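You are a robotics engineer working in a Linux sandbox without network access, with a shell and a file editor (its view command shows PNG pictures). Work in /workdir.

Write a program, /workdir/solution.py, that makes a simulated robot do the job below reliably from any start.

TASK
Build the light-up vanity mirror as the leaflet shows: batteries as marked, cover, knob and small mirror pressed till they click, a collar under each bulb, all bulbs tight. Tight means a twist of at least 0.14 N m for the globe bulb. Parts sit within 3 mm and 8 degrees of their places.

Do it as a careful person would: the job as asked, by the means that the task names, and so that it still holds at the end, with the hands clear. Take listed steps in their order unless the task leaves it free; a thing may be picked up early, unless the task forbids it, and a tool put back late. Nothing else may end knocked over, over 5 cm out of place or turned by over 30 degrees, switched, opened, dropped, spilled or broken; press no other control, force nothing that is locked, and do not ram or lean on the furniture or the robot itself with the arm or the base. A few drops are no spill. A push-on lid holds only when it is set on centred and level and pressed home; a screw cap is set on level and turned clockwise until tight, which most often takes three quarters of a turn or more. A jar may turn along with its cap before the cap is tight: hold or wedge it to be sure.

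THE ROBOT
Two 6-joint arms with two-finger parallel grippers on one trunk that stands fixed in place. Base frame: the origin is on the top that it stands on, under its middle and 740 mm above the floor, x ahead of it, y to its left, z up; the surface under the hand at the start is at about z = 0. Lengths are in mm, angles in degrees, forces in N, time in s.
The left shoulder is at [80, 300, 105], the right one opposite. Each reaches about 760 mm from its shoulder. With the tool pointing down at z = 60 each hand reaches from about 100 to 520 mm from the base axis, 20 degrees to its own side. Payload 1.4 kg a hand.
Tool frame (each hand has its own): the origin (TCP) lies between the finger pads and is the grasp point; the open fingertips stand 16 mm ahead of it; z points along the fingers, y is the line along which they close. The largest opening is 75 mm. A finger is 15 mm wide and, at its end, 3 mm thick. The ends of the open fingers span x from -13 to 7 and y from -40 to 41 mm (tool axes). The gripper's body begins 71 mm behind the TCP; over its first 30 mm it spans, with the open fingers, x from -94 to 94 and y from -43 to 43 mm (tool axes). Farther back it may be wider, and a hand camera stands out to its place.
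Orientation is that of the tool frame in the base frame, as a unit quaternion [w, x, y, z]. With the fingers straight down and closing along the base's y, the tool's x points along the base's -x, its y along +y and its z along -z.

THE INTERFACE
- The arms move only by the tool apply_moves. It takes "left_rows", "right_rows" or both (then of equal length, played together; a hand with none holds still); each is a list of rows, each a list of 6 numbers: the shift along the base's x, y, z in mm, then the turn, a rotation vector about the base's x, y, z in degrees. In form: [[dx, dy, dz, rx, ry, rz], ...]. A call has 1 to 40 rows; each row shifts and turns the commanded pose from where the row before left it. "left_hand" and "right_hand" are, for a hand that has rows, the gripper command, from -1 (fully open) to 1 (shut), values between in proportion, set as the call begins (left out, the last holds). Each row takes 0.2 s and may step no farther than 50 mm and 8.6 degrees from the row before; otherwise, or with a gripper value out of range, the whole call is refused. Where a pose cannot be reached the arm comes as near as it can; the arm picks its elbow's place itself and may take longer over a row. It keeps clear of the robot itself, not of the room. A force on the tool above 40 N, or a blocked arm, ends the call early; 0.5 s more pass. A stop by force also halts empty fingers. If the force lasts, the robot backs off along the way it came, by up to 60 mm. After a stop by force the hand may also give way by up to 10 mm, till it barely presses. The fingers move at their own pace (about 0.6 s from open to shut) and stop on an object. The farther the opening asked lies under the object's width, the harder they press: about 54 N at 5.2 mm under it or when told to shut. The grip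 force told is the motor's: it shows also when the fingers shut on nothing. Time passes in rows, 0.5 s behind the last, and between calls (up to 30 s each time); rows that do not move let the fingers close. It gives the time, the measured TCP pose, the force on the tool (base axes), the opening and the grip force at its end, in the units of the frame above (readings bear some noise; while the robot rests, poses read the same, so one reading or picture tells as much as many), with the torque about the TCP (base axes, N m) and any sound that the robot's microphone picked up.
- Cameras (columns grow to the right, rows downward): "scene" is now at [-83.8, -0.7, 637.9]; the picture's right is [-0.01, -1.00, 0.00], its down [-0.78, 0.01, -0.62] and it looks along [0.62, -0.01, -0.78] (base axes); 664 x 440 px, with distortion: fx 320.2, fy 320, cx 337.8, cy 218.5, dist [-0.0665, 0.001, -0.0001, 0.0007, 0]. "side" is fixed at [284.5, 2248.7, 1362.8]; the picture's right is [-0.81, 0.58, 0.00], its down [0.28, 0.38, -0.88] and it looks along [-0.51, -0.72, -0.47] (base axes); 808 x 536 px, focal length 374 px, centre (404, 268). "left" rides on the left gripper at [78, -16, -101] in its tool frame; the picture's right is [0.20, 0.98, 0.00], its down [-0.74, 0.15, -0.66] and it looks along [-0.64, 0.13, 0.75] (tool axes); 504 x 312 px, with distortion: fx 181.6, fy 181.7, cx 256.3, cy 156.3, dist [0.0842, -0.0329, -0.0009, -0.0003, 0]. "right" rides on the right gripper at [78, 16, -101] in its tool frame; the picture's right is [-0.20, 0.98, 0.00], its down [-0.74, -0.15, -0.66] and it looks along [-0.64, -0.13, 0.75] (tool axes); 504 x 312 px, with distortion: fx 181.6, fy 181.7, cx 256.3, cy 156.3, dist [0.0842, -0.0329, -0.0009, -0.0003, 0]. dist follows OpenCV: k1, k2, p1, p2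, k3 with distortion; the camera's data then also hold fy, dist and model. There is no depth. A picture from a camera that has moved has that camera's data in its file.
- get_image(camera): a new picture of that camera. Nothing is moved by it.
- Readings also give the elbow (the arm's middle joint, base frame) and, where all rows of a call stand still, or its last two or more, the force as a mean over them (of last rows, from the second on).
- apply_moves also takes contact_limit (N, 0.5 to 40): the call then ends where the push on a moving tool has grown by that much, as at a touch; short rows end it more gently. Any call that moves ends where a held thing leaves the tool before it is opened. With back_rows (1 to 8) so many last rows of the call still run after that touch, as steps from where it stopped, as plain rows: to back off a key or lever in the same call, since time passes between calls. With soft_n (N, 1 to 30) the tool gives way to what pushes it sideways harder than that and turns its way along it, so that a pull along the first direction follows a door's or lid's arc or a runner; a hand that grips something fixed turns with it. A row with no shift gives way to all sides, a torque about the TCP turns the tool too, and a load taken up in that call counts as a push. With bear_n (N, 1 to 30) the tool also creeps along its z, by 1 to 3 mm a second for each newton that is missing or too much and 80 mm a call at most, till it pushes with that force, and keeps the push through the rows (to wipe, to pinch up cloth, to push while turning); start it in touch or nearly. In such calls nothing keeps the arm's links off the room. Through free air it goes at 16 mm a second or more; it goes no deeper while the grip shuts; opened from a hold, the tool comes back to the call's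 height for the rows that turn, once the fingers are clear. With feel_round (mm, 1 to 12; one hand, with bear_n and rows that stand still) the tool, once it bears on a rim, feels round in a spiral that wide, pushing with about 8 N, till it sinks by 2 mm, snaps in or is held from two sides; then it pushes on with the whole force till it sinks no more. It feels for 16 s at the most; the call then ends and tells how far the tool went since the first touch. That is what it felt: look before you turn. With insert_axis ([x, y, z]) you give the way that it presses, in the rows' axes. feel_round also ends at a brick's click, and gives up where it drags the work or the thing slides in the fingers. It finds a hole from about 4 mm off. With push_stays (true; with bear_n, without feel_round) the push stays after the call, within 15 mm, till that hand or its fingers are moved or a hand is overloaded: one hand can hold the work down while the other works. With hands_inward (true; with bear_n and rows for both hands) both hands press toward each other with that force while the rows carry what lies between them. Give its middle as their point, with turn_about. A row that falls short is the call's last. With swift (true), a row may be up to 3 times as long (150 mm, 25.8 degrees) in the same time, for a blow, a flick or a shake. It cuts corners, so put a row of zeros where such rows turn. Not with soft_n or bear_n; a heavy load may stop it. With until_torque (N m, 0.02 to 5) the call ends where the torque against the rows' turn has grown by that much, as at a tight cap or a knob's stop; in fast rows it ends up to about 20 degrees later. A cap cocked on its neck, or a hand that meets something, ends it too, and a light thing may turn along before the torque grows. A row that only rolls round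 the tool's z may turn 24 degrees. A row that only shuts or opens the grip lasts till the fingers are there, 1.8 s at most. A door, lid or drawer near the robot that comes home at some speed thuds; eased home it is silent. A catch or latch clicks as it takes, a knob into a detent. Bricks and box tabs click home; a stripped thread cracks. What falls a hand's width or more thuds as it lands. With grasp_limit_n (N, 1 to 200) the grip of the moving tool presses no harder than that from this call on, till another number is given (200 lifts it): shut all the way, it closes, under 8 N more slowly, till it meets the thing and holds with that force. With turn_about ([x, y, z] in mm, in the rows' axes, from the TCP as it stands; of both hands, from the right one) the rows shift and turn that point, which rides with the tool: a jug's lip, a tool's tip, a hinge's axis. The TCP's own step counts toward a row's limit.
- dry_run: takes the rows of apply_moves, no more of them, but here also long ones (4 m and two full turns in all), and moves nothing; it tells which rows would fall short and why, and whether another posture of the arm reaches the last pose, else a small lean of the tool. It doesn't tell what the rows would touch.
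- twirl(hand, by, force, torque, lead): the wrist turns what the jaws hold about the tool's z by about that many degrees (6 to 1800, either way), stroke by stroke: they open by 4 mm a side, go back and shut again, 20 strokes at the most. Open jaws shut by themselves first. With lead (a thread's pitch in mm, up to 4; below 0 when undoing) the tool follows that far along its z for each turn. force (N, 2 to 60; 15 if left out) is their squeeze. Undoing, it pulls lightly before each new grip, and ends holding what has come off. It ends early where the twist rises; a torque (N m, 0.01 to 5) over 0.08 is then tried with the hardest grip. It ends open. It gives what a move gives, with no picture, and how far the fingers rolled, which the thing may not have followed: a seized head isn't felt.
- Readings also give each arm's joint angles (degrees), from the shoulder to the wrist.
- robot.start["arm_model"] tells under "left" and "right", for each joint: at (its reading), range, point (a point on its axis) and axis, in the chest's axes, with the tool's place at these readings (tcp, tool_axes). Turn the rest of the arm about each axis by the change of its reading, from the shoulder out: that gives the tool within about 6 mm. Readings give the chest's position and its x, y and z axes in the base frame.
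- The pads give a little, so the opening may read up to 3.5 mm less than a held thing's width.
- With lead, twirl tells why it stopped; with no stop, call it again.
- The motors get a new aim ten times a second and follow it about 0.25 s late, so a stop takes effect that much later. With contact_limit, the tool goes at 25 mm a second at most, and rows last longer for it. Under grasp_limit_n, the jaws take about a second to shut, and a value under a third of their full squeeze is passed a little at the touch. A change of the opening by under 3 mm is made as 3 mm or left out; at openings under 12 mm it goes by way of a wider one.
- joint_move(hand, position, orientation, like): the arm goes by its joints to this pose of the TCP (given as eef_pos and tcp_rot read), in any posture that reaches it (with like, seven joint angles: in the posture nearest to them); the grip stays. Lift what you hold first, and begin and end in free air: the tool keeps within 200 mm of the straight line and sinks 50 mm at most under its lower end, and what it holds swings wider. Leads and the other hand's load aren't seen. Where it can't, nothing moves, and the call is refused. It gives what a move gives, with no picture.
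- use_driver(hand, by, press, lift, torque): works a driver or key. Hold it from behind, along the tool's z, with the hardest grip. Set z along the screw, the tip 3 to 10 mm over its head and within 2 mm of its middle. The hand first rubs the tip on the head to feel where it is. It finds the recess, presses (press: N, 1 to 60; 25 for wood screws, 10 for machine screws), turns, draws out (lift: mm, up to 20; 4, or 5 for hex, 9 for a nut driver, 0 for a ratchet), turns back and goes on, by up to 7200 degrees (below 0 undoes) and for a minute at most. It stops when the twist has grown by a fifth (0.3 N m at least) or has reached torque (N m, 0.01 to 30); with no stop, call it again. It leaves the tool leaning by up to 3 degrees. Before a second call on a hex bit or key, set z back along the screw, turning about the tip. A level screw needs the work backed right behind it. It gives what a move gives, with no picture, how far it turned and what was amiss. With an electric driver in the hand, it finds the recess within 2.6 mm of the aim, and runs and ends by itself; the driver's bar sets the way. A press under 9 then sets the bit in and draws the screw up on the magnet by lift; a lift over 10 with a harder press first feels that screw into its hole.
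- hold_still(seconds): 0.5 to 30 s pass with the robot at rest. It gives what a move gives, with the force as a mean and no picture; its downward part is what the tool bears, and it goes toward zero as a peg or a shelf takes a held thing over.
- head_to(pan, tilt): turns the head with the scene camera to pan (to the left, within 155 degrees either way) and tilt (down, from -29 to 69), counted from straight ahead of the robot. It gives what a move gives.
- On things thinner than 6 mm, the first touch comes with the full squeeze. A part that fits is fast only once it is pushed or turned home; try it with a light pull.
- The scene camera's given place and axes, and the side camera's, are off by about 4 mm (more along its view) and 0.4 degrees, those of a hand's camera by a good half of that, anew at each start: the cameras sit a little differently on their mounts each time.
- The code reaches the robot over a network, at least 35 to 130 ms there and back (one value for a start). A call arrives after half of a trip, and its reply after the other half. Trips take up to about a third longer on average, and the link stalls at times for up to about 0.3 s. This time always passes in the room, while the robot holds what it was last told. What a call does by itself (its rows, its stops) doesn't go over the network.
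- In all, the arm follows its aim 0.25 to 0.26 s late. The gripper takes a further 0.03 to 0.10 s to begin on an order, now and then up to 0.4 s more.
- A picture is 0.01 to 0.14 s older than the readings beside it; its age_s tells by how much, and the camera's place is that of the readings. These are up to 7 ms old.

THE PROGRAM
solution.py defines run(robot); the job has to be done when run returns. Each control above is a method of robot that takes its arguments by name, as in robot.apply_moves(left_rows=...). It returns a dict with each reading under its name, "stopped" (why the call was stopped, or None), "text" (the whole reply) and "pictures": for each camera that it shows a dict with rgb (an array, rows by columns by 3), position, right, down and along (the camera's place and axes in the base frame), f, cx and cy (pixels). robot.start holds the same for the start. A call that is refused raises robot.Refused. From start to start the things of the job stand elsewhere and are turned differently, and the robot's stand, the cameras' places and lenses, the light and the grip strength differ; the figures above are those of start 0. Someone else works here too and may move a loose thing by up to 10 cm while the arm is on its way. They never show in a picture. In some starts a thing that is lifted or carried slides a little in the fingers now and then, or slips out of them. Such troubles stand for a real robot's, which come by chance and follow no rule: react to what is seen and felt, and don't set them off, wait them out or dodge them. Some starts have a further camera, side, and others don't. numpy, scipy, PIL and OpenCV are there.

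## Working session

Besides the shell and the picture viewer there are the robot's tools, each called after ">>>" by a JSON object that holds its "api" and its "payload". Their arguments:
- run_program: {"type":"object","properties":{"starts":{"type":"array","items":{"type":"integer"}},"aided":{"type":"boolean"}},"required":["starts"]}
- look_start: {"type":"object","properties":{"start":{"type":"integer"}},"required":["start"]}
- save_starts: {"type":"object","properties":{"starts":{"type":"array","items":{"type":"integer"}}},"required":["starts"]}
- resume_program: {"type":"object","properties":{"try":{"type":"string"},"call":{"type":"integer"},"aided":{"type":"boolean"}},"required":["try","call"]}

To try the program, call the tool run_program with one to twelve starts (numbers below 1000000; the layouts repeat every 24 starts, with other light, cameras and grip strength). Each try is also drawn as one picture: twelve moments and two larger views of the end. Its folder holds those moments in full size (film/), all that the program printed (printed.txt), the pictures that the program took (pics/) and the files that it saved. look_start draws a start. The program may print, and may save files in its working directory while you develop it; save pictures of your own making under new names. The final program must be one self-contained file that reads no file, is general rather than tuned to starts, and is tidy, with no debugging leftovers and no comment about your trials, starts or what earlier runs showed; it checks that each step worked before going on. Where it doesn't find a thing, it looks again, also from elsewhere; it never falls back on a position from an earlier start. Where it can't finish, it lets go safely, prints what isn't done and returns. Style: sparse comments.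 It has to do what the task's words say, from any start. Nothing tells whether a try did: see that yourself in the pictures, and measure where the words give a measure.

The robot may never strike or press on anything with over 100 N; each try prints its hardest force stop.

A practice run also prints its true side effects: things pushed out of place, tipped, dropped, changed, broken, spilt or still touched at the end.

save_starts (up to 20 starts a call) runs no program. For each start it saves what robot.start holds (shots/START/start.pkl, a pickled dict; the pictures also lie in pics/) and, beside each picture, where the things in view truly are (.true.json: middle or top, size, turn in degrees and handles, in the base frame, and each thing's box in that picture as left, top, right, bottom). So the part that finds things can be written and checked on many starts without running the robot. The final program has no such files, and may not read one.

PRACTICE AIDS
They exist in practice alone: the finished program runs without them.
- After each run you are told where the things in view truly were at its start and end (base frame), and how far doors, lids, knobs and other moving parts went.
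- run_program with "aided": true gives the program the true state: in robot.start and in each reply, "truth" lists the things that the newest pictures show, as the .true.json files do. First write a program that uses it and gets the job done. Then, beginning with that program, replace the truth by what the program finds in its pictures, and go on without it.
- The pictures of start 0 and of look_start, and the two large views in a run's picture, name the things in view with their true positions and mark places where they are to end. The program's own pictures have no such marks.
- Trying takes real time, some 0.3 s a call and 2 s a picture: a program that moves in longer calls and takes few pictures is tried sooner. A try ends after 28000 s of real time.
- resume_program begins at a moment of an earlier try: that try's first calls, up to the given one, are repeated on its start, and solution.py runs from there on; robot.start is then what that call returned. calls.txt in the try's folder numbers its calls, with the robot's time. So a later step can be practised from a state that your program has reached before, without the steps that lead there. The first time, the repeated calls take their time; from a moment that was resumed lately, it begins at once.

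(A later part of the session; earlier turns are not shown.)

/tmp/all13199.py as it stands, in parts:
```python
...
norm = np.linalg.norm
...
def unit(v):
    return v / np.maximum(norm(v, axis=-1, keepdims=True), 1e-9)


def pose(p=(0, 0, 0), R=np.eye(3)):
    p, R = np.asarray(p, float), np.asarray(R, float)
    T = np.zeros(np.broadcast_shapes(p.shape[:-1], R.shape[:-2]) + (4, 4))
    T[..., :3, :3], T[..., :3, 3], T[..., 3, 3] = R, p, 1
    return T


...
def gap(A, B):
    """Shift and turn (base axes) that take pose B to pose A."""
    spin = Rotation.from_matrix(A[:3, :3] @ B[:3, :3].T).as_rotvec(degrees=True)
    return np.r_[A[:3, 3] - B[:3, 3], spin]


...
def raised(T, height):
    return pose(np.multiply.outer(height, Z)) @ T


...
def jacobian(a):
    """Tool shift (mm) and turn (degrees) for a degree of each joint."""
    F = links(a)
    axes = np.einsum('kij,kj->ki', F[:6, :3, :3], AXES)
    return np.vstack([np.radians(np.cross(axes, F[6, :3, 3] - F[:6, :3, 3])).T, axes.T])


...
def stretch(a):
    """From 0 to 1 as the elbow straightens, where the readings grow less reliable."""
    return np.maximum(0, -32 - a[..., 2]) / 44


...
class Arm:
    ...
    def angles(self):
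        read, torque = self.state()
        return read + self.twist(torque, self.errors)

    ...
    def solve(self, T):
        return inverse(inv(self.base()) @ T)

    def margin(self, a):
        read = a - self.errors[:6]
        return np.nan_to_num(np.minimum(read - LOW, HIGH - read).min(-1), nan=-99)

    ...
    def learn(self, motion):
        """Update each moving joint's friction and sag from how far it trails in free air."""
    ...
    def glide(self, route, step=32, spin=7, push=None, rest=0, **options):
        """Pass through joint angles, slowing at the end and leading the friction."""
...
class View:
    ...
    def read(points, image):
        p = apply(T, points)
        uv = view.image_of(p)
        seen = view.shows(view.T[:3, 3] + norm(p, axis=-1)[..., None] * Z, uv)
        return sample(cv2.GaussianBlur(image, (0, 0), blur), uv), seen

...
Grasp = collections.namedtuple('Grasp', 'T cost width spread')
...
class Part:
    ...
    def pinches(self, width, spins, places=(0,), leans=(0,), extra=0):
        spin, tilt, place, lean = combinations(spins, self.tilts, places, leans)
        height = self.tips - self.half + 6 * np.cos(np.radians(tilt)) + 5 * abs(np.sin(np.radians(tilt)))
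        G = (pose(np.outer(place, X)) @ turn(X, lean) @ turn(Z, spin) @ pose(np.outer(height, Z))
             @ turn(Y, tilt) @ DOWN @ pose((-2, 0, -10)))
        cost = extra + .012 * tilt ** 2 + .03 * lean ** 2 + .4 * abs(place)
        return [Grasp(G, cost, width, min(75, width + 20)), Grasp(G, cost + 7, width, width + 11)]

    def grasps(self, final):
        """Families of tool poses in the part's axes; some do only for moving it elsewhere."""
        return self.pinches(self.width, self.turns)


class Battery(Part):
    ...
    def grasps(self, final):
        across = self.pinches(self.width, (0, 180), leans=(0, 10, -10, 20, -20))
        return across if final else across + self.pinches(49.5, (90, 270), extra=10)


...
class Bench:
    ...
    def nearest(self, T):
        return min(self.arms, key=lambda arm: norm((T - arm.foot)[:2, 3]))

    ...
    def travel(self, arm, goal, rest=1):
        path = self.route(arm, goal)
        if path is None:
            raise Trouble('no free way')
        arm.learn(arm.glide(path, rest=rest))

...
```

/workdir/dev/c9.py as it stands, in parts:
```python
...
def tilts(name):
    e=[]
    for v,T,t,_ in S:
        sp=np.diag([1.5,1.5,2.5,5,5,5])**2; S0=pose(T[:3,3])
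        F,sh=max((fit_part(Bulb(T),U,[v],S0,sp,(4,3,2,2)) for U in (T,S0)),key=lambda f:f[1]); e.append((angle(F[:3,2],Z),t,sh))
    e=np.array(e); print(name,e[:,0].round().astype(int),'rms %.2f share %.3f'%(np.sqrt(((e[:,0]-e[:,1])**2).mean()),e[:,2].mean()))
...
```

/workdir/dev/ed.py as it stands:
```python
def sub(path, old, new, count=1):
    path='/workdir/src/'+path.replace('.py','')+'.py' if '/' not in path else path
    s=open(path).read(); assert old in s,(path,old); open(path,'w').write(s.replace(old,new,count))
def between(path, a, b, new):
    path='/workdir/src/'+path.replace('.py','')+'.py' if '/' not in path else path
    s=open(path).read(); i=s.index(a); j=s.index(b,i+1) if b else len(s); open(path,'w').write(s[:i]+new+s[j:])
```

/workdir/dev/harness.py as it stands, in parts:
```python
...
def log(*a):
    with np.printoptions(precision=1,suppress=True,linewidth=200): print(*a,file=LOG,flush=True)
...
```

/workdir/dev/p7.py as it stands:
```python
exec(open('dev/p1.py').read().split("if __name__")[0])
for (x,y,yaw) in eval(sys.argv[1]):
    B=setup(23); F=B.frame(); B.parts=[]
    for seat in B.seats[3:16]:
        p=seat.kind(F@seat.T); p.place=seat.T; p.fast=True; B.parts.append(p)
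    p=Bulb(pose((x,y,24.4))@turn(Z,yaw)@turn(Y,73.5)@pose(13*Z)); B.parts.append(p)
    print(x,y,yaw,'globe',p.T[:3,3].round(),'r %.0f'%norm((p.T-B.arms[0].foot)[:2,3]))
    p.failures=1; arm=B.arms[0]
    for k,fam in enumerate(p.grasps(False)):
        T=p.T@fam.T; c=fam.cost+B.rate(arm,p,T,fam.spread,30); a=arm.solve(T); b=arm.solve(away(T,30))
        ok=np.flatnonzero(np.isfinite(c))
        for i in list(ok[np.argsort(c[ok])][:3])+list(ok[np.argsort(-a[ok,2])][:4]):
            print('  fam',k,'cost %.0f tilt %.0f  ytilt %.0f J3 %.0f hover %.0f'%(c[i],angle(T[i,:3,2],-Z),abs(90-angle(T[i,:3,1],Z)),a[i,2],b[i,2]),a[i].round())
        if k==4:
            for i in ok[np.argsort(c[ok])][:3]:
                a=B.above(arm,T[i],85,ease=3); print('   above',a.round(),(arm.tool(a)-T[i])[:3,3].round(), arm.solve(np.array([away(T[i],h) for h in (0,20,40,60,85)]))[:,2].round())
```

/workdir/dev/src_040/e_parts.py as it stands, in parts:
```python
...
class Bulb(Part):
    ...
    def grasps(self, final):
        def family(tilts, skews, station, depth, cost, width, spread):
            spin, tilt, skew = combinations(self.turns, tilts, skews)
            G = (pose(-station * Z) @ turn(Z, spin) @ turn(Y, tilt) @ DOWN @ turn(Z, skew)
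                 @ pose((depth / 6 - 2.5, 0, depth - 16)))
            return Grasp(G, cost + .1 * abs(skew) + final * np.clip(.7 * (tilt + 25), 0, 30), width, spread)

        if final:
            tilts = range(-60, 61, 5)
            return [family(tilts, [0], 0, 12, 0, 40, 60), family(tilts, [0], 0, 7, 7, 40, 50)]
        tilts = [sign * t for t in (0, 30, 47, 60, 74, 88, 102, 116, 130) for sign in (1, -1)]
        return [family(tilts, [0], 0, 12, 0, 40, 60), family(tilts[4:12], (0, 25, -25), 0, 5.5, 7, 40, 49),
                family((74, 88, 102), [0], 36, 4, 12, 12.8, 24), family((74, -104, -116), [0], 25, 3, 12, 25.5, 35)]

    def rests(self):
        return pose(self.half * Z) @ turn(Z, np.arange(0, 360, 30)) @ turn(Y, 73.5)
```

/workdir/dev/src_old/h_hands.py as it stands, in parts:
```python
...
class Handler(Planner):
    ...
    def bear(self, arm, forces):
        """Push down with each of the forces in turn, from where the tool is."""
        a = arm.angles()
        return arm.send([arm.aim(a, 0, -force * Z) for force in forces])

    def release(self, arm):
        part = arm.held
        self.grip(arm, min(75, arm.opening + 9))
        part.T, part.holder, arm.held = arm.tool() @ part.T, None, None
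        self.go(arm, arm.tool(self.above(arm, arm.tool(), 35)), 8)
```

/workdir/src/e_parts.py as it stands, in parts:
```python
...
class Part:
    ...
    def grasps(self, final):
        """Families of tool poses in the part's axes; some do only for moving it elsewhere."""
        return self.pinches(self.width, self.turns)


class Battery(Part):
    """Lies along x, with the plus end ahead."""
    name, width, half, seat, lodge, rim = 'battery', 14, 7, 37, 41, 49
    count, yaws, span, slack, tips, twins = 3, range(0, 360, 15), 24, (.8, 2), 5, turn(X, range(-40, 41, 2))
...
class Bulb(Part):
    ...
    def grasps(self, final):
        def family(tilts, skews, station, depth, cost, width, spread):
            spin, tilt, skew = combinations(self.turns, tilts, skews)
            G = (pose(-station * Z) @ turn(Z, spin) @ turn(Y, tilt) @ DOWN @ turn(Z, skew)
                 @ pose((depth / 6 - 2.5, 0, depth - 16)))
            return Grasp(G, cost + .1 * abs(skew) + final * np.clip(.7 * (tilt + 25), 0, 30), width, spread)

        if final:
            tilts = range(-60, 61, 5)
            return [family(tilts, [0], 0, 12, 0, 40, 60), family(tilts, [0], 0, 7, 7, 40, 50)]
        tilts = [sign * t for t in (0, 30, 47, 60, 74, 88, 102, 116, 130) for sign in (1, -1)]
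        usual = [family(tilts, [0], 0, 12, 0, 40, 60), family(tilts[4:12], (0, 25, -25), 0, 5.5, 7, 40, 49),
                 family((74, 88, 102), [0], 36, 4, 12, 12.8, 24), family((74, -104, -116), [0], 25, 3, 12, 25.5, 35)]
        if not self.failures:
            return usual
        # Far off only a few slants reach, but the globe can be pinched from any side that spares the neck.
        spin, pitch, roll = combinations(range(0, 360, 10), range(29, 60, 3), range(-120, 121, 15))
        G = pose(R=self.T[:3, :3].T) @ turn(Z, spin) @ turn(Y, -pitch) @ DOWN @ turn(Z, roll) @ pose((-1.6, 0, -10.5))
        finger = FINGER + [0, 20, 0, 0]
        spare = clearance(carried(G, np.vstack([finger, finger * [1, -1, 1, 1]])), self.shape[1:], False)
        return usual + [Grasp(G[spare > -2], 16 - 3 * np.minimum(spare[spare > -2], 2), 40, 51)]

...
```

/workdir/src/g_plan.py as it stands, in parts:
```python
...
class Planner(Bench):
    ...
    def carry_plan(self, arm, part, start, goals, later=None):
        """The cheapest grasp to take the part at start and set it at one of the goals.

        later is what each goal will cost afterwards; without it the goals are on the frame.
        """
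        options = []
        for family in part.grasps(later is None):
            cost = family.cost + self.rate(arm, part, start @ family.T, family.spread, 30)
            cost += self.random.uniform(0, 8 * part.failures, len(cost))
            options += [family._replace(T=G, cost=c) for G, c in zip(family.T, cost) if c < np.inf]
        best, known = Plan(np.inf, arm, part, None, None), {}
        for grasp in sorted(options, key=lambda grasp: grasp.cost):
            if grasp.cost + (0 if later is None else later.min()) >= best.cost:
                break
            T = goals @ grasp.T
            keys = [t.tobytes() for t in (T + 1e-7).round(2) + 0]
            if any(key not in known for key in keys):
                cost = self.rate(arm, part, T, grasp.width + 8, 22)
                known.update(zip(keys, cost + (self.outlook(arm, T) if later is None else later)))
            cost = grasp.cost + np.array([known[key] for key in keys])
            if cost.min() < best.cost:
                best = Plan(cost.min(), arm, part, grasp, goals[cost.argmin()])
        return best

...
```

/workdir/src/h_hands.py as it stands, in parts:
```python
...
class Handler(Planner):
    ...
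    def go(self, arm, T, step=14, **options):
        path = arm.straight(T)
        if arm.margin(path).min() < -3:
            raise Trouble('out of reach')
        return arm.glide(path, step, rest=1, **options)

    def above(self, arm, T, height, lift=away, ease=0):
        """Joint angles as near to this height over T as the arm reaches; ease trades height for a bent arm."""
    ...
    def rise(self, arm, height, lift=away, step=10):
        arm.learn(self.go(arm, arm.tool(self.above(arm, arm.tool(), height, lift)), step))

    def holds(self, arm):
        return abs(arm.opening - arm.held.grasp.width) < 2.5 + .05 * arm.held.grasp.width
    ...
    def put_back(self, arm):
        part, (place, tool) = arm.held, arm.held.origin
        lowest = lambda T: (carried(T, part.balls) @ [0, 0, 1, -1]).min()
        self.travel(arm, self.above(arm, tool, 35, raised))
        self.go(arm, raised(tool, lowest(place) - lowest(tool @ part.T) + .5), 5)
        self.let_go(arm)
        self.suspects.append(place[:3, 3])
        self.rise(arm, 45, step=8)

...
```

```bash
cd /workdir; cut -c1-260 runs/045_start47/log.txt | head -80; echo ------; cut -c1-200 runs/045_start95/log.txt | grep -v "    fix" | sed -n 25,100p
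```

```text
SCAN 729 call 78 col94(166,329,17) col92(21,315,17) col86(197,-267,19) cov84(-45,406,18) col83(-237,224,10) bul76(141,-347,31) bul73(96,382,28) bul72(-167,368,20) col72(-10,-319,18) bat69(24,-393,16) col69(-125,-328,18) bul68(109,-280,30) bul68(197,-340,29) kn
== seat 6 collar call 78 clock 215.1 frame [294.1 507.8  -1.6] [[31, 27, 15, 52, 41, 40], [4, -11, 6, 7, -7, 11]] [[22, 32, 20, 61, 49, 36], [-1, 5, -38, 1, 0, -5]]
PLAN collar left cost 17 spread 64 tilts 1 0 [ -10.1 -318.7   18.1    2.2    0.7] -> [ 97. 138.  39.] 1s call 78
  resync left [ 0.3  0.1 -0.2  0.2 -0.   0.4] lead [ 0.3  0.7 -0.3  0.5 -0.6  0.5] 12.1s
  spot 82 0.85 [  -9.5 -318.6   17. ] t1 true [-10, -318, 17] y-90 t0
  spot 84 0.79 [ -10.6 -318.2   17.9] t1 true [-10, -318, 17] y-90 t0
  shut 43.2 z 26.4 [-1.6  0.3 -0.7]
  weigh 89 [-0.1  0.  -1.4 -0.1 -0.2 -0.2] 0.85 42.8
  sight 91 [ 94.8 133.5  80.5] lean 0.9 true [95, 134, 80] y-123 t1 | 84/98 0.82
  sight 93 [ 96.3 138.3  67.8] lean 0.3 true [96, 138, 67] y-123 t0 | 60/73 0.86
    peck 4 [ 97. 138.  59.] -> [ 96.2 137.9  58.3 -29.8   0.2] [0.7, -0.3, 2.9]
    peck 6 [ 97.5 137.5  58.4] -> [ 97.  138.   57.8 -29.9   0.3] [1.5, 0.4, 3.3]
    peck 6 [ 97.5 137.   58.4] -> [ 98.  136.5  57.3 -30.3   0.2] [-0.3, -0.5, 1.6]
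    peck 5 [ 98.  138.   58.4] -> [ 96.8 138.2  57.5 -30.    0.3] [0.1, -0.8, 1.4]
    peck 7 [ 98.  137.5  58.4] -> [ 95.9 135.4  58.7 -30.4   0.4] [-0.2, 0.8, 3.3]
  sight 124 [ 94.4 138.3  69.6] lean 1.2 true [94, 139, 69] y-123 t1 | 62/75 0.87
    peck 4 [ 98.  138.   58.4] -> [ 98.6 139.4  59.  -30.    0.2] [-1.7, -1.3, 2.5]
    peck 2 [ 97.  136.5  58.4] -> [ 96.3 136.8  57.  -30.1   0.2] [-2.3, -2.1, 1.8]
    peck 2 [ 96.5 139.   58.4] -> [ 94.9 139.7  58.5 -29.8   0.6] [-1.7, -1.5, 3.8]
    peck 7 [ 98.5 137.5  58.4] -> [ 96.2 136.4  49.6 -30.    1.5] [-2.9, -2.2, -0.8]
    go [ 95.7 134.6  38.5 -30.2   0.5] [4.3, 2.5, 3.9]
  sight 141 [ 97.3 137.3  40.3] lean 2.0 true [97, 137, 39] y-123 t1 | 54/75 0.65
    fix 146 True [-1.7 -3.4 -1.5] J3 -44
  confirm 146 True 0.82 [ 0.4 -1.   0.1] 0.9 true [97, 137, 39] y-123 t0
MB 382
== seat 10 collar call 146 clock 325.9 frame [294.6 508.1  -1.6]
PLAN collar left cost 7 spread 64 tilts 1 0 [-125.1 -328.4   17.7    3.7    0.8] -> [-45. 138.  39.] 0s call 146
  spot 150 0.86 [-124.7 -327.3   16.5] t2 true [-125, -327, 17] y175 t0
  spot 152 0.78 [-124.7 -327.3   16.7] t1 true [-125, -327, 17] y175 t0
  shut 43.2 z 26.0 [ 0.  -0.2  0.2]
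  weigh 157 [ 0.4 -0.1 -1.7 -0.1  0.4  0.4] 0.83 42.6
  sight 159 [-47.  140.6  82.6] lean 1.7 true [-47, 140, 81] y157 t1 | 115/150 0.88
  sight 161 [-45.9 138.7  67.7] lean 0.4 true [-46, 138, 66] y156 t1 | 106/134 0.88
    peck 2 [-45. 138.  59.] -> [-45.5 137.9  51.6 -15.    1.2] [-0.7, -1.2, -0.2]
    go [-45.2 137.5  40.5 -15.3   0.1] [3.0, 2.9, 4.8]
  sight 165 [-45.4 137.7  40.1] lean 1.1 true [-46, 138, 39] y156 t1 | 86/113 0.71
    fix 170 True [-0.1  0.1 -0.1] J3 -13
  confirm 170 True 0.76 [-0.2 -0.4  0.1] 1.4 true [-46, 138, 39] y156 t0
== seat 12 bulb call 170 clock 363.0 frame [294.5 507.3  -1.7] [[31, 30, 16, 51, 46, 42], [2, -5, -10, 6, 3, 2]] [[22, 32, 20, 61, 49, 36], [-1, 5, -38, 1, 0, -5]]
RELAY bulb left cost 79 spread 49 tilts 46 15 [ 95.4 382.3  28.2 -15.2  74.6] -> [-200.    20.2   20. ] 7s call 170
  spot 174 0.52 [ 86.5 402.1  29.3] t73 true [85, 385, 25] y165 t74
  spot 176 0.45 [ 85.7 392.6  26.1] t74 true [85, 385, 25] y165 t74
  SHORT 177 [ 0.9  4.3 10.2] tool [ 401.5  891.    48.  -178.9  131.9] tips z 36.3 F [-2.5, -3.5, 0.7] lead [-0.4  1.3  0.1  1.2  0.4 -0.7] a [ 58.8  69.3 -64.9  34.    2.9  54.8]
  SHORT 179 [3.  4.4 8.2] tool [ 403.6  891.    47.5 -178.9  131.9] tips z 35.8 F [1.9, 2.3, 1.0] lead [ 0.4  0.5  1.1 -0.2 -0.5  0.3] a [ 59.   70.2 -66.5  34.6   2.6  54.7]
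  SHORT 181 [1.2 0.7 3.3] tool [ 402.5  885.8   43.2 -178.4  133. ] tips z 31.2 F [-2.1, -4.5, -0.2] lead [ 0.4  1.4 -1.1  0.1 -0.6  0.3] a [ 58.8  68.5 -62.8  33.7   2.8  54.6]
  shut 39.1 z 44.7 [1.2 0.7 3.3]
PRINT trying again: out of reach
PRINT trying again: out of reach
PRINT trying again: out of reach
PRINT trying again: out of reach
PRINT trying again: out of reach
PRINT trying again: out of reach
PRINT trying again: out of reach
PRINT trying again: out of reach
PRINT trying again: out of reach
PRINT trying again: out of reach
PRINT trying again: out of reach
PRINT trying again: out of reach
PRINT trying again: out of reach
PRINT trying again: out of reach
PRINT trying again: out of reach
Traceback (most recent call last):
  File "solution.py", line 2282, in run
    try: _run(Spy(robot))
         ~~~~^^^^^^^^^^^^
  File "solution.py", line 2128, in run
    job.fill(seat)
    ~~~~~~~~^^^^^^
  File "solution.py", line 2262, in fill
    super().fill(seat)
    ~~~~~~~~~~~~^^^^^^
  File "solution.py", line 2087, in fill
    self.recover()
    ~~~~~~~~~~~~^^
  File "solution.py", line 2244, in recover
    if TROUBLES>MAXT: raise RuntimeError('too many troubles')
                      ^^^^^^^^^^^^^^^^^^^^^^^^^^^^^^^^^^^^^^^
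RuntimeError: too many troubles

END call 197 clock 398.9 real 420 cpu 31 MB 382
------
    go [-46.1 138.   40.3 -15.1   0. ] [1.5, 1.1, 5.2]
  sight 137 [-45.9 137.6  40.6] lean 0.2 true [-45, 137, 39] y152 t0 | 101/121 0.69
  confirm 142 True 0.73 [ 0.1 -1.   0.4] 2.3 true [-45, 137, 39] y152 t0
== seat 12 bulb call 142 clock 331.4 frame [319.9 496.3  -4.1] [[23, 26, 16, 50, 35, 35], [2, -5, -26, 23, 0, 5]] [[21, 32, 17, 43, 50, 38], [-3, -3, -5, -8, 9, -1]]
PLAN bulb left cost 29 spread 60 tilts 16 45 [ 130.4 -414.5   28.    83.6   61. ] -> [ 97. 138.  78.] 1s call 142
  spot 146 0.36 [ 124.1 -451.8   15.8] t73 true [130, -350, 25] y-166 t74
PRINT trying again: the bulb lies otherwise
  resync right [-0.4 -0.2  0.2  0.3 -0.1 -0.1] lead [-0.1 -0.1 -0.   0.2 -0.1 -0.3] 0.8s
RELAY bulb left cost 36 spread 60 tilts 0 0 [ 146.6 -336.8   28.    16.    74.4] -> [  37.7 -301.5   28. ] 19s call 152
  spot 156 0.80 [ 128.5 -349.7   24.2] t74 true [130, -350, 25] y-166 t74
  spot 158 0.70 [ 130.3 -349.7   23.6] t74 true [130, -350, 25] y-166 t74
  shut 39.0 z 29.1 [ 0.9 -0.9  0.5]
  weigh 163 [-0.   0.5 -1.3  0.   0.6  0.7] 0.56 38.7
  weigh 165 [ 0.4  0.5 -2.   0.  -0.7  0.7] 0.67 38.7
PLAN bulb left cost 33 spread 60 tilts 28 45 [  37.7 -301.5   28.   -85.9   73.5] -> [ 97. 138.  78.] 1s call 170
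  spot 174 0.72 [  35.8 -289.6   24.2] t74 true [36, -291, 29] y-132 t92
  spot 176 0.86 [  36.6 -289.8   28. ] t93 true [36, -291, 29] y-132 t92
PRINT trying again: the bulb lies otherwise
PLAN bulb left cost 32 spread 60 tilts 25 45 [ 205.1 -328.2   28.5 -116.4   69.8] -> [ 97. 138.  78.] 1s call 182
  spot 186 0.60 [ 198.3 -326.2   24.1] t73 true [197, -327, 25] y89 t74
PRINT trying again: the bulb lies otherwise
RELAY bulb left cost 37 spread 60 tilts 7 0 [ 197.3 -338.4   28.  -120.1   73.2] -> [ -61.4 -324.7   28. ] 33s call 192
  spot 196 0.73 [ 197.3 -327.3   25. ] t73 true [197, -327, 25] y89 t74
  spot 198 0.75 [ 197.8 -327.8   25.1] t74 true [197, -327, 25] y89 t74
  shut 39.0 z 30.4 [ 0.   1.3 -0.2]
  weigh 203 [ 0.8  0.2 -2.1 -0.  -0.   0.3] 0.53 38.7
  weigh 205 [ 1.1  0.2 -3.   0.   0.7  0.3] 0.54 38.7
PLAN bulb left cost 32 spread 60 tilts 33 40 [ -61.8 -324.6   28.   170.7   73.5] -> [ 97. 138.  78.] 1s call 210
  spot 214 0.85 [ -50.2 -317.8   24.3] t73 true [-51, -317, 25] y12 t74
  spot 216 0.83 [ -49.5 -318.1   24.7] t73 true [-51, -317, 25] y12 t74
  shut 39.0 z 30.0 [ 0.1 -0.1  0.5]
  weigh 221 [ 1.3  0.4 -1.1  0.4  0.2 -0.6] 0.67 38.7
  sight 223 [ 98.5 139.9 100.5] lean 0.3 true [99, 139, 101] y-82 t1 | 70/92 0.65
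  sight 225 [ 96.4 137.7  83.2] lean 1.5 true [97, 136, 84] y-82 t1 | 61/86 0.61
    peck 2 [ 97.  138.   93.5] -> [ 97.  139.1  85.4  90.4   0.9] [-5.1, -2.9, -0.5]
    go [ 97.6 139.4  85.8  89.2   0.3] [4.3, 3.2, 2.8]
  sight 229 [ 97.3 139.   73. ] lean 1.2 true [97, 138, 73] y-83 t0 | 57/75 0.51
  confirm 234 True 0.64 [ 0.4  0.1 -0.1] 2.4 true [97, 138, 73] y-83 t0
  screw True 1150 idle 0.00 8 13 7 2 6 9 12 31 31 42 true [97, 138, 65] y-82 t0
MB 336
== seat 16 bulb call 294 clock 675.7 frame [321.3 496.6  -4.2]
PLAN bulb left cost 30 spread 60 tilts 32 40 [ 109.3 -263.4   28.   -87.9   72.4] -> [-45. 138.  78.] 0s call 294
  resync left [ 0.   0.6 -1.   0.5 -0.   0. ] lead [-0.   1.  -1.   0.9  0.  -0.1] 1.2s
  spot 298 0.82 [ 111.5 -268.7   24.2] t73 true [113, -268, 25] y73 t74
PRINT trying again: the bulb lies otherwise
PLAN bulb left cost 38 spread 60 tilts 25 50 [ 108.3 -280.3   28.   -86.9   73.3] -> [-45. 138.  78.] 31s call 303
  spot 308 0.80 [ 111.2 -268.7   23.5] t73 true [113, -268, 25] y73 t74
  spot 310 0.82 [ 112.6 -269.8   23.7] t73 true [113, -268, 25] y73 t74
  shut 39.0 z 30.1 [ 0.7 -0.4  0.6]
  weigh 315 [ 1.   0.4  0.1  0.2 -2.  -0.6] 0.58 39.0
  sight 317 [-45.6 136.9 101.2] lean 1.7 true [-45, 134, 101] y-84 t3 | 40/49 0.61
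  sight 319 [-45.9 137.   87.6] lean 0.7 true [-46, 135, 88] y-85 t2 | 40/60 0.59
    peck 4 [-45.  138.   93.5] -> [-45.  139.7  90.8 105.3   0.1] [-1.4, -0.5, 0.2]
    go [-44.9 140.1  86.  104.9   0.3] [-0.7, -0.3, 6.5]
  sight 325 [-45.2 139.4  73.2] lean 0.7 true [-45, 138, 73] y-84 t0 | 36/63 0.57
  confirm 330 True 0.70 [ 0.7  1.1 -0.2] 2.1 true [-45, 138, 73] y-85 t0
  screw True 1150 idle 0.07 6 4 4 6 7 8 32 46 29 true [-45, 138, 65] y-84 t0
PRINT the mirror is built
END call 390 clock 915.3 real 1135 cpu 121 MB 336
```

```bash
cd /workdir; python - <<'E'
exec(open('/workdir/dev/ed.py').read())
sub('h_hands',"""        arm.learn(self.go(arm, arm.tool(self.above(arm, arm.tool(), height, lift)), step))

    def holds""","""        a = arm.angles()
        if stretch(a) < .5 and arm.margin(arm.solve(lift(arm.tool(), 10))) > 1:
            arm.learn(self.go(arm, arm.tool(self.above(arm, arm.tool(), height, lift)), step))
        else:
            # At the end of its reach the arm can still swing up about the shoulder.
            arm.glide([a + height / jacobian(a)[2, 1] * np.eye(6)[1]], step, rest=1)

    def holds""")
sub('h_hands',"""        self.travel(arm, self.above(arm, tool, 35, raised))
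        self.go(arm, raised(tool, lowest(place) - lowest(tool @ part.T) + .5), 5)
""","""        tool = raised(tool, lowest(place) - lowest(tool @ part.T) + .5)
        nearer = pose(np.outer(range(0, 41, 4), unit((arm.foot - tool)[:3, 3] * [1, 1, 0]))) @ tool
        tool = nearer[np.all([arm.margin(arm.solve(raised(nearer, h))) > 1 for h in (0, 10)], 0).argmax()]
        self.travel(arm, self.above(arm, tool, 35, raised))
        self.go(arm, tool, 5)
""")
sub('e_parts',"""        usual = [family(tilts, [0], 0, 12, 0, 40, 60), family(tilts[4:12], (0, 25, -25), 0, 5.5, 7, 40, 49),
                 family((74, 88, 102), [0], 36, 4, 12, 12.8, 24), family((74, -104, -116), [0], 25, 3, 12, 25.5, 35)]
        if not self.failures:
            return usual
        # Far off only a few slants reach, but the globe can be pinched from any side that spares the neck.
""","""        return [family(tilts, [0], 0, 12, 0, 40, 60), family(tilts[4:12], (0, 25, -25), 0, 5.5, 7, 40, 49),
                family((74, 88, 102), [0], 36, 4, 12, 12.8, 24), family((74, -104, -116), [0], 25, 3, 12, 25.5, 35)]

    def far_grasps(self):
        \"\"\"Far off only a few slants reach, but the globe can be pinched from any side that spares the neck.\"\"\"
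""")
sub('e_parts',"""        return usual + [Grasp(G[spare > -2]""","""        return [Grasp(G[spare > -2]""")
sub('e_parts',"""        return self.pinches(self.width, self.turns)

""","""        return self.pinches(self.width, self.turns)

    def far_grasps(self):
        return []

""")
sub('g_plan',"""        options = []
        for family in part.grasps(later is None):
""","""        options, families = [], part.grasps(later is None)
        if later is not None and (part.failures or norm((start - arm.foot)[:2, 3]) > 580):
            families += part.far_grasps()
        for family in families:
""")
E
grep -n "rise(" src/*.py
```

```text
src/h_hands.py:25:    def rise(self, arm, height, lift=away, step=10):
src/h_hands.py:133:        self.rise(arm, 35, raised)
src/h_hands.py:154:        self.rise(arm, 45, step=8)
src/h_hands.py:166:        self.rise(arm, 45, step=8)
src/h_hands.py:182:        self.rise(arm, 45)
src/h_hands.py:340:            self.rise(arm, 45, raised)
src/h_hands.py:382:        self.rise(arm, 50, step=8)
src/i_job.py:75:            self.rise(arm, 25, raised)
src/i_job.py:82:        self.rise(arm, 45, step=8)
src/i_job.py:114:                    self.rise(arm, 45, raised)
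```

```bash
cd /workdir; python - <<'E'
exec(open('/workdir/dev/ed.py').read())
sub('h_hands',"""        a = arm.angles()
        if stretch(a) < .5 and arm.margin(arm.solve(lift(arm.tool(), 10))) > 1:
            arm.learn(self.go(arm, arm.tool(self.above(arm, arm.tool(), height, lift)), step))
""","""        a, T = arm.angles(), arm.tool()
        if stretch(a) < .5 and any(arm.margin(arm.solve(lift(T, h))) > 1 for h in (10, height)):
            arm.learn(self.go(arm, arm.tool(self.above(arm, T, height, lift)), step))
""")
E
sed -n 10,36p src/h_hands.py; sed -i 's/p.grasps(False)/p.grasps(False)+p.far_grasps()/' dev/p7.py; python dev/p7.py "[(380,905,-16)]"
cat > dev/only4.py <<'E'
MAXT=14
ONLY=lambda k:k in (6,10,12,16)
_A2=Assembly
class Assembly(_A2):
    picky=False
    def loose(s):
        parts=super().loose()
        if s.picky:
            far=[p for p in parts if isinstance(p,Bulb) and norm((p.T-s.nearest(p.T).foot)[:2,3])>600 and p.score>.4]
            if far: return far
        return parts
    def choose(s,seat):
        s.picky=seat.kind is Bulb and not getattr(s,'relayed',False)
        try: r=super().choose(seat)
        finally: s.picky=False
        return r
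    def search_all(s):
        s.picky=False; super().search_all()
    def rise(s,arm,*a,**k):
        b=arm.tool(); j=arm.read[2]; super().rise(arm,*a,**k)
        if j<-45: log('    rise J3 %.0f'%j,gap(arm.tool(),b))
E
dev/mk.sh "$(cat dev/only4.py)"
```

```text
        path = arm.straight(T)
        if arm.margin(path).min() < -3:
            raise Trouble('out of reach')
        return arm.glide(path, step, rest=1, **options)

    def above(self, arm, T, height, lift=away, ease=0):
        """Joint angles as near to this height over T as the arm reaches; ease trades height for a bent arm."""
        heights = np.linspace(height, 10, 16)
        a = arm.solve(np.array([lift(T, h) for h in heights]))
        margin = arm.margin(a)
        if margin.max() < 1:
            raise Trouble('out of reach')
        merit = heights + ease * (np.minimum(margin, 9) - 60 * np.maximum(.45, stretch(a)))
        return a[np.where(margin > 1, merit, -np.inf).argmax()]

    def rise(self, arm, height, lift=away, step=10):
        a, T = arm.angles(), arm.tool()
        if stretch(a) < .5 and any(arm.margin(arm.solve(lift(T, h))) > 1 for h in (10, height)):
            arm.learn(self.go(arm, arm.tool(self.above(arm, T, height, lift)), step))
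        else:
            # At the end of its reach the arm can still swing up about the shoulder.
            arm.glide([a + height / jacobian(a)[2, 1] * np.eye(6)[1]], step, rest=1)

    def holds(self, arm):
        return abs(arm.opening - arm.held.grasp.width) < 2.5 + .05 * arm.held.grasp.width

    def weigh(self, arm, view, clear=True):
380 905 -16 globe [392. 902.  28.] r 687
  fam 4 cost 50 tilt 53  ytilt 24 J3 -52 hover -51 [ 63.  66. -52.  26. -18.  45.]
  fam 4 cost 54 tilt 53  ytilt 24 J3 -48 hover -49 [ 61.  64. -48.  22.  -8.  37.]
  fam 4 cost 72 tilt 50  ytilt 23 J3 -62 hover -64 [ 61.  70. -62.  32.  -8.  37.]
  fam 4 cost 54 tilt 53  ytilt 24 J3 -48 hover -49 [ 61.  64. -48.  22.  -8.  37.]
  fam 4 cost 50 tilt 53  ytilt 24 J3 -52 hover -51 [ 63.  66. -52.  26. -18.  45.]
  fam 4 cost 72 tilt 50  ytilt 23 J3 -62 hover -64 [ 61.  70. -62.  32.  -8.  37.]
  fam 4 cost 102 tilt 53  ytilt 24 J3 -67 hover -61 [ 65.  73. -67.  37. -27.  53.]
   above [ 60.  57. -53.  35. -16.  43.] [ 12. -32.  78.] [-52. -51. -51. -51. -53.]
   above [ 58.  59. -55.  34.  -6.  35.] [ 17. -29.  78.] [-48. -48. -49. -51. -55.]
   above [ 60.  68. -64.  37.  -7.  37.] [  6. -10.  28.] [-62. -63. -66. -75.  nan]
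```

>>> {"api": "run_program", "payload": {"starts": [47,71], "aided": true}}

```text
start 47: the program ran to its end; ended at 982 s after 443 calls; force stops 0; side effects: none; picture: runs/046_start47/film.png
truly, at the start (base frame, mm): bulb collar middle [58.0, 744.0, 9.0], turned -106.0 degrees; bulb collar middle [461.0, 849.0, 17.0], turned -84.0 degrees; bulb collar middle [316.0, 835.0, 17.0], turned -179.0 degrees; bulb collar middle [170.0, 193.0, 17.0], turned 175.0 degrees; bulb collar middle [285.0, 202.0, 17.0], turned -90.0 degrees; bulb collar middle [493.0, 253.0, 17.0], turned -11.0 degrees; globe bulb middle [132.0, 876.0, 17.0], turned -73.0 degrees; globe bulb middle [380.0, 905.0, 25.0], turned 165.0 degrees; globe bulb middle [472.0, 788.0, 25.0], turned 50.0 degrees; globe bulb middle [492.0, 193.0, 25.0], turned 89.0 degrees; globe bulb middle [425.0, 170.0, 25.0], turned -166.0 degrees; globe bulb middle [408.0, 252.0, 25.0], turned 73.0 degrees; battery middle [320.0, 127.0, 15.0], turned 84.0 degrees; battery middle [253.0, 86.0, 15.0], turned 84.0 degrees; battery middle [337.0, 60.0, 11.0], turned 117.0 degrees; battery cover middle [250.0, 926.0, 18.0], turned -89.0 degrees
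truly, at the end (base frame, mm): bulb collar middle [58.0, 744.0, 9.0], turned -106.0 degrees; bulb collar middle [461.0, 849.0, 17.0], turned -84.0 degrees; bulb collar middle [316.0, 835.0, 17.0], turned -179.0 degrees; bulb collar middle [249.0, 657.0, 39.0], turned 162.0 degrees; bulb collar middle [391.0, 657.0, 39.0], turned -130.0 degrees; bulb collar middle [493.0, 253.0, 17.0], turned -11.0 degrees; globe bulb middle [132.0, 876.0, 17.0], turned -73.0 degrees; globe bulb middle [381.0, 912.0, 25.0], turned 116.0 degrees; globe bulb middle [391.0, 658.0, 65.0], turned -88.0 degrees; globe bulb middle [492.0, 193.0, 25.0], turned 89.0 degrees; globe bulb middle [425.0, 170.0, 25.0], turned -165.0 degrees; globe bulb middle [249.0, 658.0, 65.0], turned -89.0 degrees; battery middle [320.0, 127.0, 15.0], turned 84.0 degrees; battery middle [253.0, 86.0, 15.0], turned 84.0 degrees; battery middle [337.0, 60.0, 11.0], turned 117.0 degrees; battery cover middle [250.0, 926.0, 18.0], turned -89.0 degrees
trying again: out of reach
trying again: no hold on the bulb
trying again: the bulb lies otherwise
trying again: the bulb lies otherwise
trying again: the bulb is gone
trying again: the bulb lies otherwise
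the mirror is built

start 71: the program ran to its end; ended at 936 s after 453 calls; force stops 0; side effects: none; picture: runs/046_start71/film.png
truly, at the start (base frame, mm): bulb collar middle [461.0, 849.0, 17.0], turned -84.0 degrees; bulb collar middle [493.0, 253.0, 17.0], turned -11.0 degrees; globe bulb middle [472.0, 788.0, 25.0], turned 50.0 degrees; globe bulb middle [492.0, 193.0, 25.0], turned 89.0 degrees; globe bulb middle [425.0, 170.0, 25.0], turned -166.0 degrees; globe bulb middle [408.0, 252.0, 25.0], turned 73.0 degrees; battery cover middle [250.0, 926.0, 18.0], turned -89.0 degrees; magnifying mirror middle [424.0, 88.0, 15.0], turned -70.0 degrees; pink pyjama shorts middle [326.0, -84.0, 34.0], its own corners (two of the hem, then the upper outer ends) [[336.0, -38.0, 1.0], [207.0, -47.0, 1.0], [208.0, -151.0, 5.0], [356.0, -177.0, 2.0]], the middle of its top edge [250.0, -104.0, 1.0], 18% lying open; craft board middle [400.0, 520.0, 15.0], turned -90.0 degrees; leaflet middle [544.0, 520.0, 141.0], turned -90.0 degrees; mirror frame middle [295.0, 520.0, 29.0], turned -90.0 degrees
truly, at the end (base frame, mm): bulb collar middle [102.0, 716.0, 9.0], turned -106.0 degrees; bulb collar middle [461.0, 849.0, 17.0], turned -84.0 degrees; bulb collar middle [316.0, 835.0, 17.0], turned -179.0 degrees; bulb collar middle [248.0, 658.0, 39.0], turned 162.0 degrees; bulb collar middle [389.0, 658.0, 39.0], turned -122.0 degrees; globe bulb middle [132.0, 876.0, 17.0], turned -73.0 degrees; globe bulb middle [379.0, 905.0, 25.0], turned 165.0 degrees; globe bulb middle [390.0, 659.0, 65.0], turned -114.0 degrees; globe bulb middle [248.0, 658.0, 65.0], turned -101.0 degrees; battery cover middle [250.0, 926.0, 18.0], turned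 -89.0 degrees; mirror frame middle [293.0, 520.0, 29.0], turned -90.0 degrees; craft board middle [400.0, 520.0, 15.0], turned -90.0 degrees; leaflet middle [543.0, 520.0, 141.0], turned -90.0 degrees; pink pyjama shorts middle [326.0, -84.0, 34.0], its own corners (two of the hem, then the upper outer ends) [[336.0, -38.0, 1.0], [207.0, -47.0, 1.0], [208.0, -151.0, 5.0], [356.0, -177.0, 2.0]], the middle of its top edge [250.0, -104.0, 1.0], 18% lying open
trying again: the bulb lies otherwise
trying again: the bulb lies otherwise
trying again: the bulb lies otherwise
the mirror is built
```

```bash
cd /workdir; for s in 47 71; do echo "#### $s"; cut -c1-230 runs/046_start$s/log.txt | sed -n '/== seat 12/,$p' | grep -v "peck\|sight\|    go"; done
```

```text
#### 47
== seat 12 bulb call 122 clock 276.6 frame [295.3 507.6  -1.8] [[26, 32, 22, 50, 37, 42], [2, -5, -18, 12, 1, 0]] [[30, 33, 28, 62, 55, 42], [3, -7, -6, -2, 4, 1]]
RELAY bulb left cost 68 spread 51 tilts 38 38 [ 168.5  258.8   29.3 -130.4   73.2] -> [-201.7   80.    20. ] 8s call 122
  spot 126 0.69 [177.8 269.6  25.1] t74 true [177, 268, 25] y50 t74
  spot 128 0.67 [177.9 269.   25. ] t74 true [177, 268, 25] y50 t74
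  shut 39.1 z 38.7 [-1.3 -0.2  1.6]
  weigh 133 [ 1.7  0.   0.8 -0.1 -1.  -0.2] 0.47 39.1
  weigh 135 [ 1.1 -0.   1.6 -0.3  0.6 -0.8] 0.41 39.1
RELAY bulb left cost 68 spread 51 tilts 35 7 [ 95.5 380.   29.4 -16.4  73.6] -> [ -80.1 -359.6   28. ] 6s call 140
  spot 144 0.73 [ 85.1 388.8  25.8] t73 true [85, 385, 25] y165 t74
  spot 146 0.72 [ 83.4 394.8  28. ] t73 true [85, 385, 25] y165 t74
PRINT trying again: out of reach
    rise J3 -53 [-1.8  1.2 29.8 -0.2 -0.3  0.3]
  resync right [-0.2 -0.3 -0.4  0.3 -0.3 -0.2] lead [-0.1 -0.1 -0.3  0.5 -0.2 -0.3] 0.8s
RELAY bulb left cost 69 spread 51 tilts 44 13 [ 95.2 391.4  31.7 -15.8  73.4] -> [  38.9 -319.2   28. ] 6s call 152
  spot 156 0.77 [ 84.8 385.4  25. ] t74 true [85, 385, 25] y165 t74
  spot 158 0.79 [ 84.8 385.4  24.8] t73 true [85, 385, 25] y165 t74
  SHORT 159 [-1.8  2.7  5.3] tool [397.7 883.5  41.4 -30.2 135.5] tips z 29.9 F [-2.6, -6.3, 0.8] lead [-0.2  1.2 -0.1  0.3  0.   0.1] a [ 66.1  59.8 -42.2  24.4  -0.5 -76.8]
  SHORT 161 [-1.2  3.3  5.1] tool [398.8 885.1  43.8 -30.1 135.2] tips z 32.4 F [-0.3, -0.2, 0.2] lead [-0.1  1.2 -0.4  0.9  0.1 -0.1] a [ 66.1  60.1 -43.1  24.6  -0.4 -77.1]
  SHORT 163 [-0.   2.   5.9] tool [400.  883.8  46.1 -30.5 135.2] tips z 34.7 F [-2.8, -6.0, -0.8] lead [ 0.2  1.3 -0.4  0.8 -0.3  0.4] a [ 66.2  60.  -43.4  25.1  -0.7 -76.6]
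  SHORT 165 [-0.   0.3  5.3] tool [399.  880.3  44.9 -30.4 135.4] tips z 33.5 F [-2.2, -5.8, 0.3] lead [ 0.3  1.7 -1.1  0.9  0.3 -0.4] a [ 66.1  58.8 -41.   24.1  -0.2 -76.9]
PRINT trying again: no hold on the bulb
SCAN 99 call 178 col90(166,329,18) cov84(-45,407,18) col78(21,315,18) bul72(98,390,29)
RELAY bulb left cost 89 spread 51 tilts 50 21 [ 98.2 390.2  29.3  -8.2  74. ] -> [ -81.  -359.5   28. ] 6s call 178
  spot 182 0.72 [ 85.8 391.9  25.7] t74 true [86, 392, 25] y116 t74
  spot 184 0.58 [ 87.  404.4  25.3] t63 true [86, 392, 25] y116 t74
PRINT trying again: the bulb lies otherwise
    rise J3 -50 [-3.5  2.3 41.5 -0.4 -0.4  0.3]
RELAY bulb left cost 88 spread 51 tilts 53 5 [ 98.1 398.9  32.5 -13.7  63.3] -> [ -20.9 -359.4   28. ] 6s call 190
  spot 194 0.50 [108.8 397.5  24.9] t72 true [86, 392, 25] y116 t74
PRINT trying again: the bulb lies otherwise
RELAY bulb left cost 109 spread 51 tilts 50 46 [ 98.  391.   28.9 -62.7  72.3] -> [ -20.7 -359.4   28. ] 6s call 200
  spot 204 0.28 [105.6 411.7  23. ] t73 true [86, 392, 25] y116 t74
PRINT trying again: the bulb is gone
    rise J3 -61 [-1.3  0.2 45.2  3.3 -2.2  0. ]
SCAN 97 call 216 col78(166,329,19) cov75(-44,405,21) bul74(98,390,29) col72(21,315,19)
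SCAN 875 call 239 col89(21,315,17) col89(165,328,19) col87(-237,224,9) cov86(-45,407,17) bat82(-42,-434,15) kno82(-127,-486,8) bat76(25,-394,15) sma74(130,-432,15) col73(199,-267,17) bul72(98,390,29) bul72(-204,82,21) bul70(-167,3
RELAY bulb left cost 74 spread 51 tilts 50 19 [ 98.  390.   29.   -9.5  73. ] -> [ -80.5 -339.4   28. ] 6s call 239
  spot 244 0.30 [106.4 407.3  24.5] t74 true [86, 392, 25] y116 t74
PRINT trying again: the bulb lies otherwise
    rise J3 -52 [-3.4  1.9 25.1 -0.3 -0.2  0.3]
PLAN bulb left cost 32 spread 60 tilts 33 40 [-203.8   81.6   20.9 -148.8   73.2] -> [ 97. 138.  78.] 1s call 250
  spot 254 0.74 [-193.2   88.5   16.1] t72 true [-193, 88, 16] y-5 t74
  spot 256 0.67 [-193.1   88.4   16.5] t73 true [-193, 88, 16] y-5 t74
  shut 39.1 z 20.7 [-1.  -0.  -0.2]
  weigh 261 [ 1.8  0.1 -2.   1.   0.6 -0.6] 0.63 38.9
  confirm 275 True 0.60 [ 0.1 -0.2  1.1] 3.4 true [97, 138, 73] y-88 t0
  screw True 1150 idle 0.02 7 7 8 6 3 5 1 32 41 37 true [97, 138, 65] y-88 t0
MB 377
== seat 16 bulb call 335 clock 744.3 frame [295.8 508.   -1.7]
RELAY bulb left cost 34 spread 60 tilts 0 0 [ 108.2 -281.1   28.6 -105.5   74.4] -> [-201.9   20.1   20. ] 18s call 335
  resync left [ 0.   0.8 -0.8  0.2 -0.   0. ] lead [ 0.1  0.7 -0.5  0.4  0.2  0.1] 18.8s
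  spot 339 0.82 [ 112.4 -268.8   25.1] t74 true [113, -268, 25] y73 t74
  spot 341 0.80 [ 112.  -270.9   20.2] t68 true [113, -268, 25] y73 t74
  shut 38.4 z 25.5 [ 0.8 -0.6 -0.1]
  weigh 346 [ 0.2  0.2 -6.2 -0.1 -0.2  0.2] 0.71 38.4
  weigh 349 [ 0.1  0.4 -5.3  0.1  1.1 -0.6] 0.52 38.4
PLAN bulb left cost 30 spread 60 tilts 33 40 [-201.9   20.1   20.   151.7   73.5] -> [-45. 138.  78.] 0s call 354
  spot 358 0.77 [-187.3   13.1   17. ] t74 true [-187, 13, 17] y-27 t74
  spot 360 0.74 [-187.3   12.9   17.4] t73 true [-187, 13, 17] y-27 t74
  shut 39.1 z 22.1 [-0.3  0.6 -0.6]
  weigh 365 [ 0.1  0.2 -1.3  0.4  0.5  0. ] 0.69 38.9
  confirm 383 True 0.68 [-0.2 -0.1  1.2] 3.3 true [-45, 138, 73] y-90 t0
  screw True 1150 idle 0.06 9 9 6 7 3 5 29 40 40 true [-45, 138, 65] y-89 t0
PRINT the mirror is built
  resync right [-0.2 -0.2 -0.4  0.4  0.3  0.3] lead [ 0.2 -0.1  0.1  0.1 -0.2  0.3] 0.8s
END call 443 clock 982.4 real 1018 cpu 111 MB 377
#### 71
== seat 12 bulb call 135 clock 302.5 frame [295.9 507.4  -1.8] [[33, 34, 21, 54, 45, 36], [5, -5, -15, 9, 2, 5]] [[24, 46, 36, 46, 53, 31], [13, -6, -6, -12, -10, 2]]
RELAY bulb left cost 68 spread 51 tilts 38 39 [ 168.2  259.4   28.6 -128.8   72.1] -> [-199.7   80.3   20. ] 8s call 135
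  spot 139 0.73 [177.3 269.6  24.7] t74 true [177, 268, 25] y50 t74
  spot 141 0.64 [177.2 269.   24.7] t74 true [177, 268, 25] y50 t74
  shut 39.0 z 40.1 [-1.7  0.6  1.9]
  weigh 146 [ 6.1  0.5  2.5 -0.5 -4.5  0.5] 0.47 38.7
  weigh 148 [ 6.4  0.6  3.4  0.1 -6.   1.3] 0.37 38.7
RELAY bulb left cost 78 spread 49 tilts 46 15 [ 95.  382.9  28.3 -15.1  74.3] -> [ -79.7 -339.7   28. ] 6s call 153
  resync left [ 0.   0.  -0.7  0.6  0.   0.4] lead [ 0.3 -0.1 -0.5  0.6 -0.2  0.4] 6.6s
  spot 157 0.50 [ 87.  405.   30.2] t73 true [85, 385, 25] y165 t74
PRINT trying again: the bulb lies otherwise
    rise J3 -61 [-2.3 -0.7 45.7  3.2 -2.4  0.2]
RELAY bulb left cost 69 spread 49 tilts 53 0 [ 95.9 395.1  34.1 -20.   72.6] -> [ -79.7 -339.8   28. ] 6s call 163
  spot 167 0.78 [ 84.7 385.3  24.2] t74 true [85, 385, 25] y165 t74
PRINT trying again: the bulb lies otherwise
RELAY bulb left cost 95 spread 49 tilts 46 15 [ 96.5 382.2  28.  -14.5  74.1] -> [ -79.9 -339.8   28. ] 6s call 173
  spot 177 0.38 [105.7 425.9  21.9] t73 true [85, 385, 25] y165 t74
PRINT trying again: the bulb lies otherwise
    rise J3 -63 [-2.6 -0.5 47.4  3.2 -2.5  0. ]
PLAN bulb left cost 32 spread 60 tilts 33 40 [-199.5   80.3   20.   168.5   73.5] -> [ 97. 138.  78.] 1s call 183
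  spot 187 0.72 [-190.3   87.4   16.8] t73 true [-190, 88, 17] y-23 t74
  spot 189 0.75 [-189.6   86.9   17. ] t73 true [-190, 88, 17] y-23 t74
  shut 39.0 z 24.1 [ 0.2 -0.7  0.8]
  weigh 194 [-0.   0.2  0.7  1.1  0.3 -1.3] 0.58 39.0
  confirm 210 True 0.69 [-0.3  0.1  0.9] 2.5 true [97, 138, 73] y-114 t0
  screw True 1360 idle 0.04 2 10 4 2 3 11 2 26 9 11 14 29 15 19 32 26 true [97, 138, 65] y-114 t0
MB 390
== seat 16 bulb call 300 clock 636.1 frame [297.1 507.7  -1.7]
RELAY bulb left cost 37 spread 60 tilts 14 0 [ 107.8 -279.9   28.4 -108.6   72.9] -> [-200.8   20.3   20. ] 14s call 300
  spot 304 0.88 [ 112.1 -268.9   24.8] t75 true [112, -268, 25] y73 t74
  spot 306 0.88 [ 112.2 -270.3   23.1] t74 true [112, -268, 25] y73 t74
  shut 39.0 z 30.4 [ 0.2 -0.1  2.2]
  weigh 311 [ 0.4  0.3 -1.  -0.2 -2.8  0.4] 0.67 38.7
  weigh 314 [ 1.3  0.  -2.2 -0.5 -6.6  1.1] 0.71 38.7
PLAN bulb left cost 29 spread 60 tilts 33 40 [-200.8   20.3   20.   108.4   73.5] -> [-45. 138.  78.] 0s call 319
  spot 323 0.79 [-184.6   14.1   16.8] t73 true [-185, 15, 16] y-63 t74
  spot 325 0.76 [-184.9   13.8   17.4] t73 true [-185, 15, 16] y-63 t74
  shut 39.0 z 23.5 [-0.4 -0.6  0.7]
  weigh 330 [-0.   0.2 -0.2  1.5  0.4 -0.9] 0.67 39.0
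  confirm 348 True 0.74 [-0.3 -0.5  1.2] 1.0 true [-45, 138, 73] y-101 t0
  screw True 1465 idle 0.05 10 4 5 6 6 3 29 33 23 20 15 14 28 20 29 15 25 30 true [-47, 138, 65] y-101 t0
PRINT the mirror is built
END call 453 clock 936.1 real 1066 cpu 78 MB 390
```

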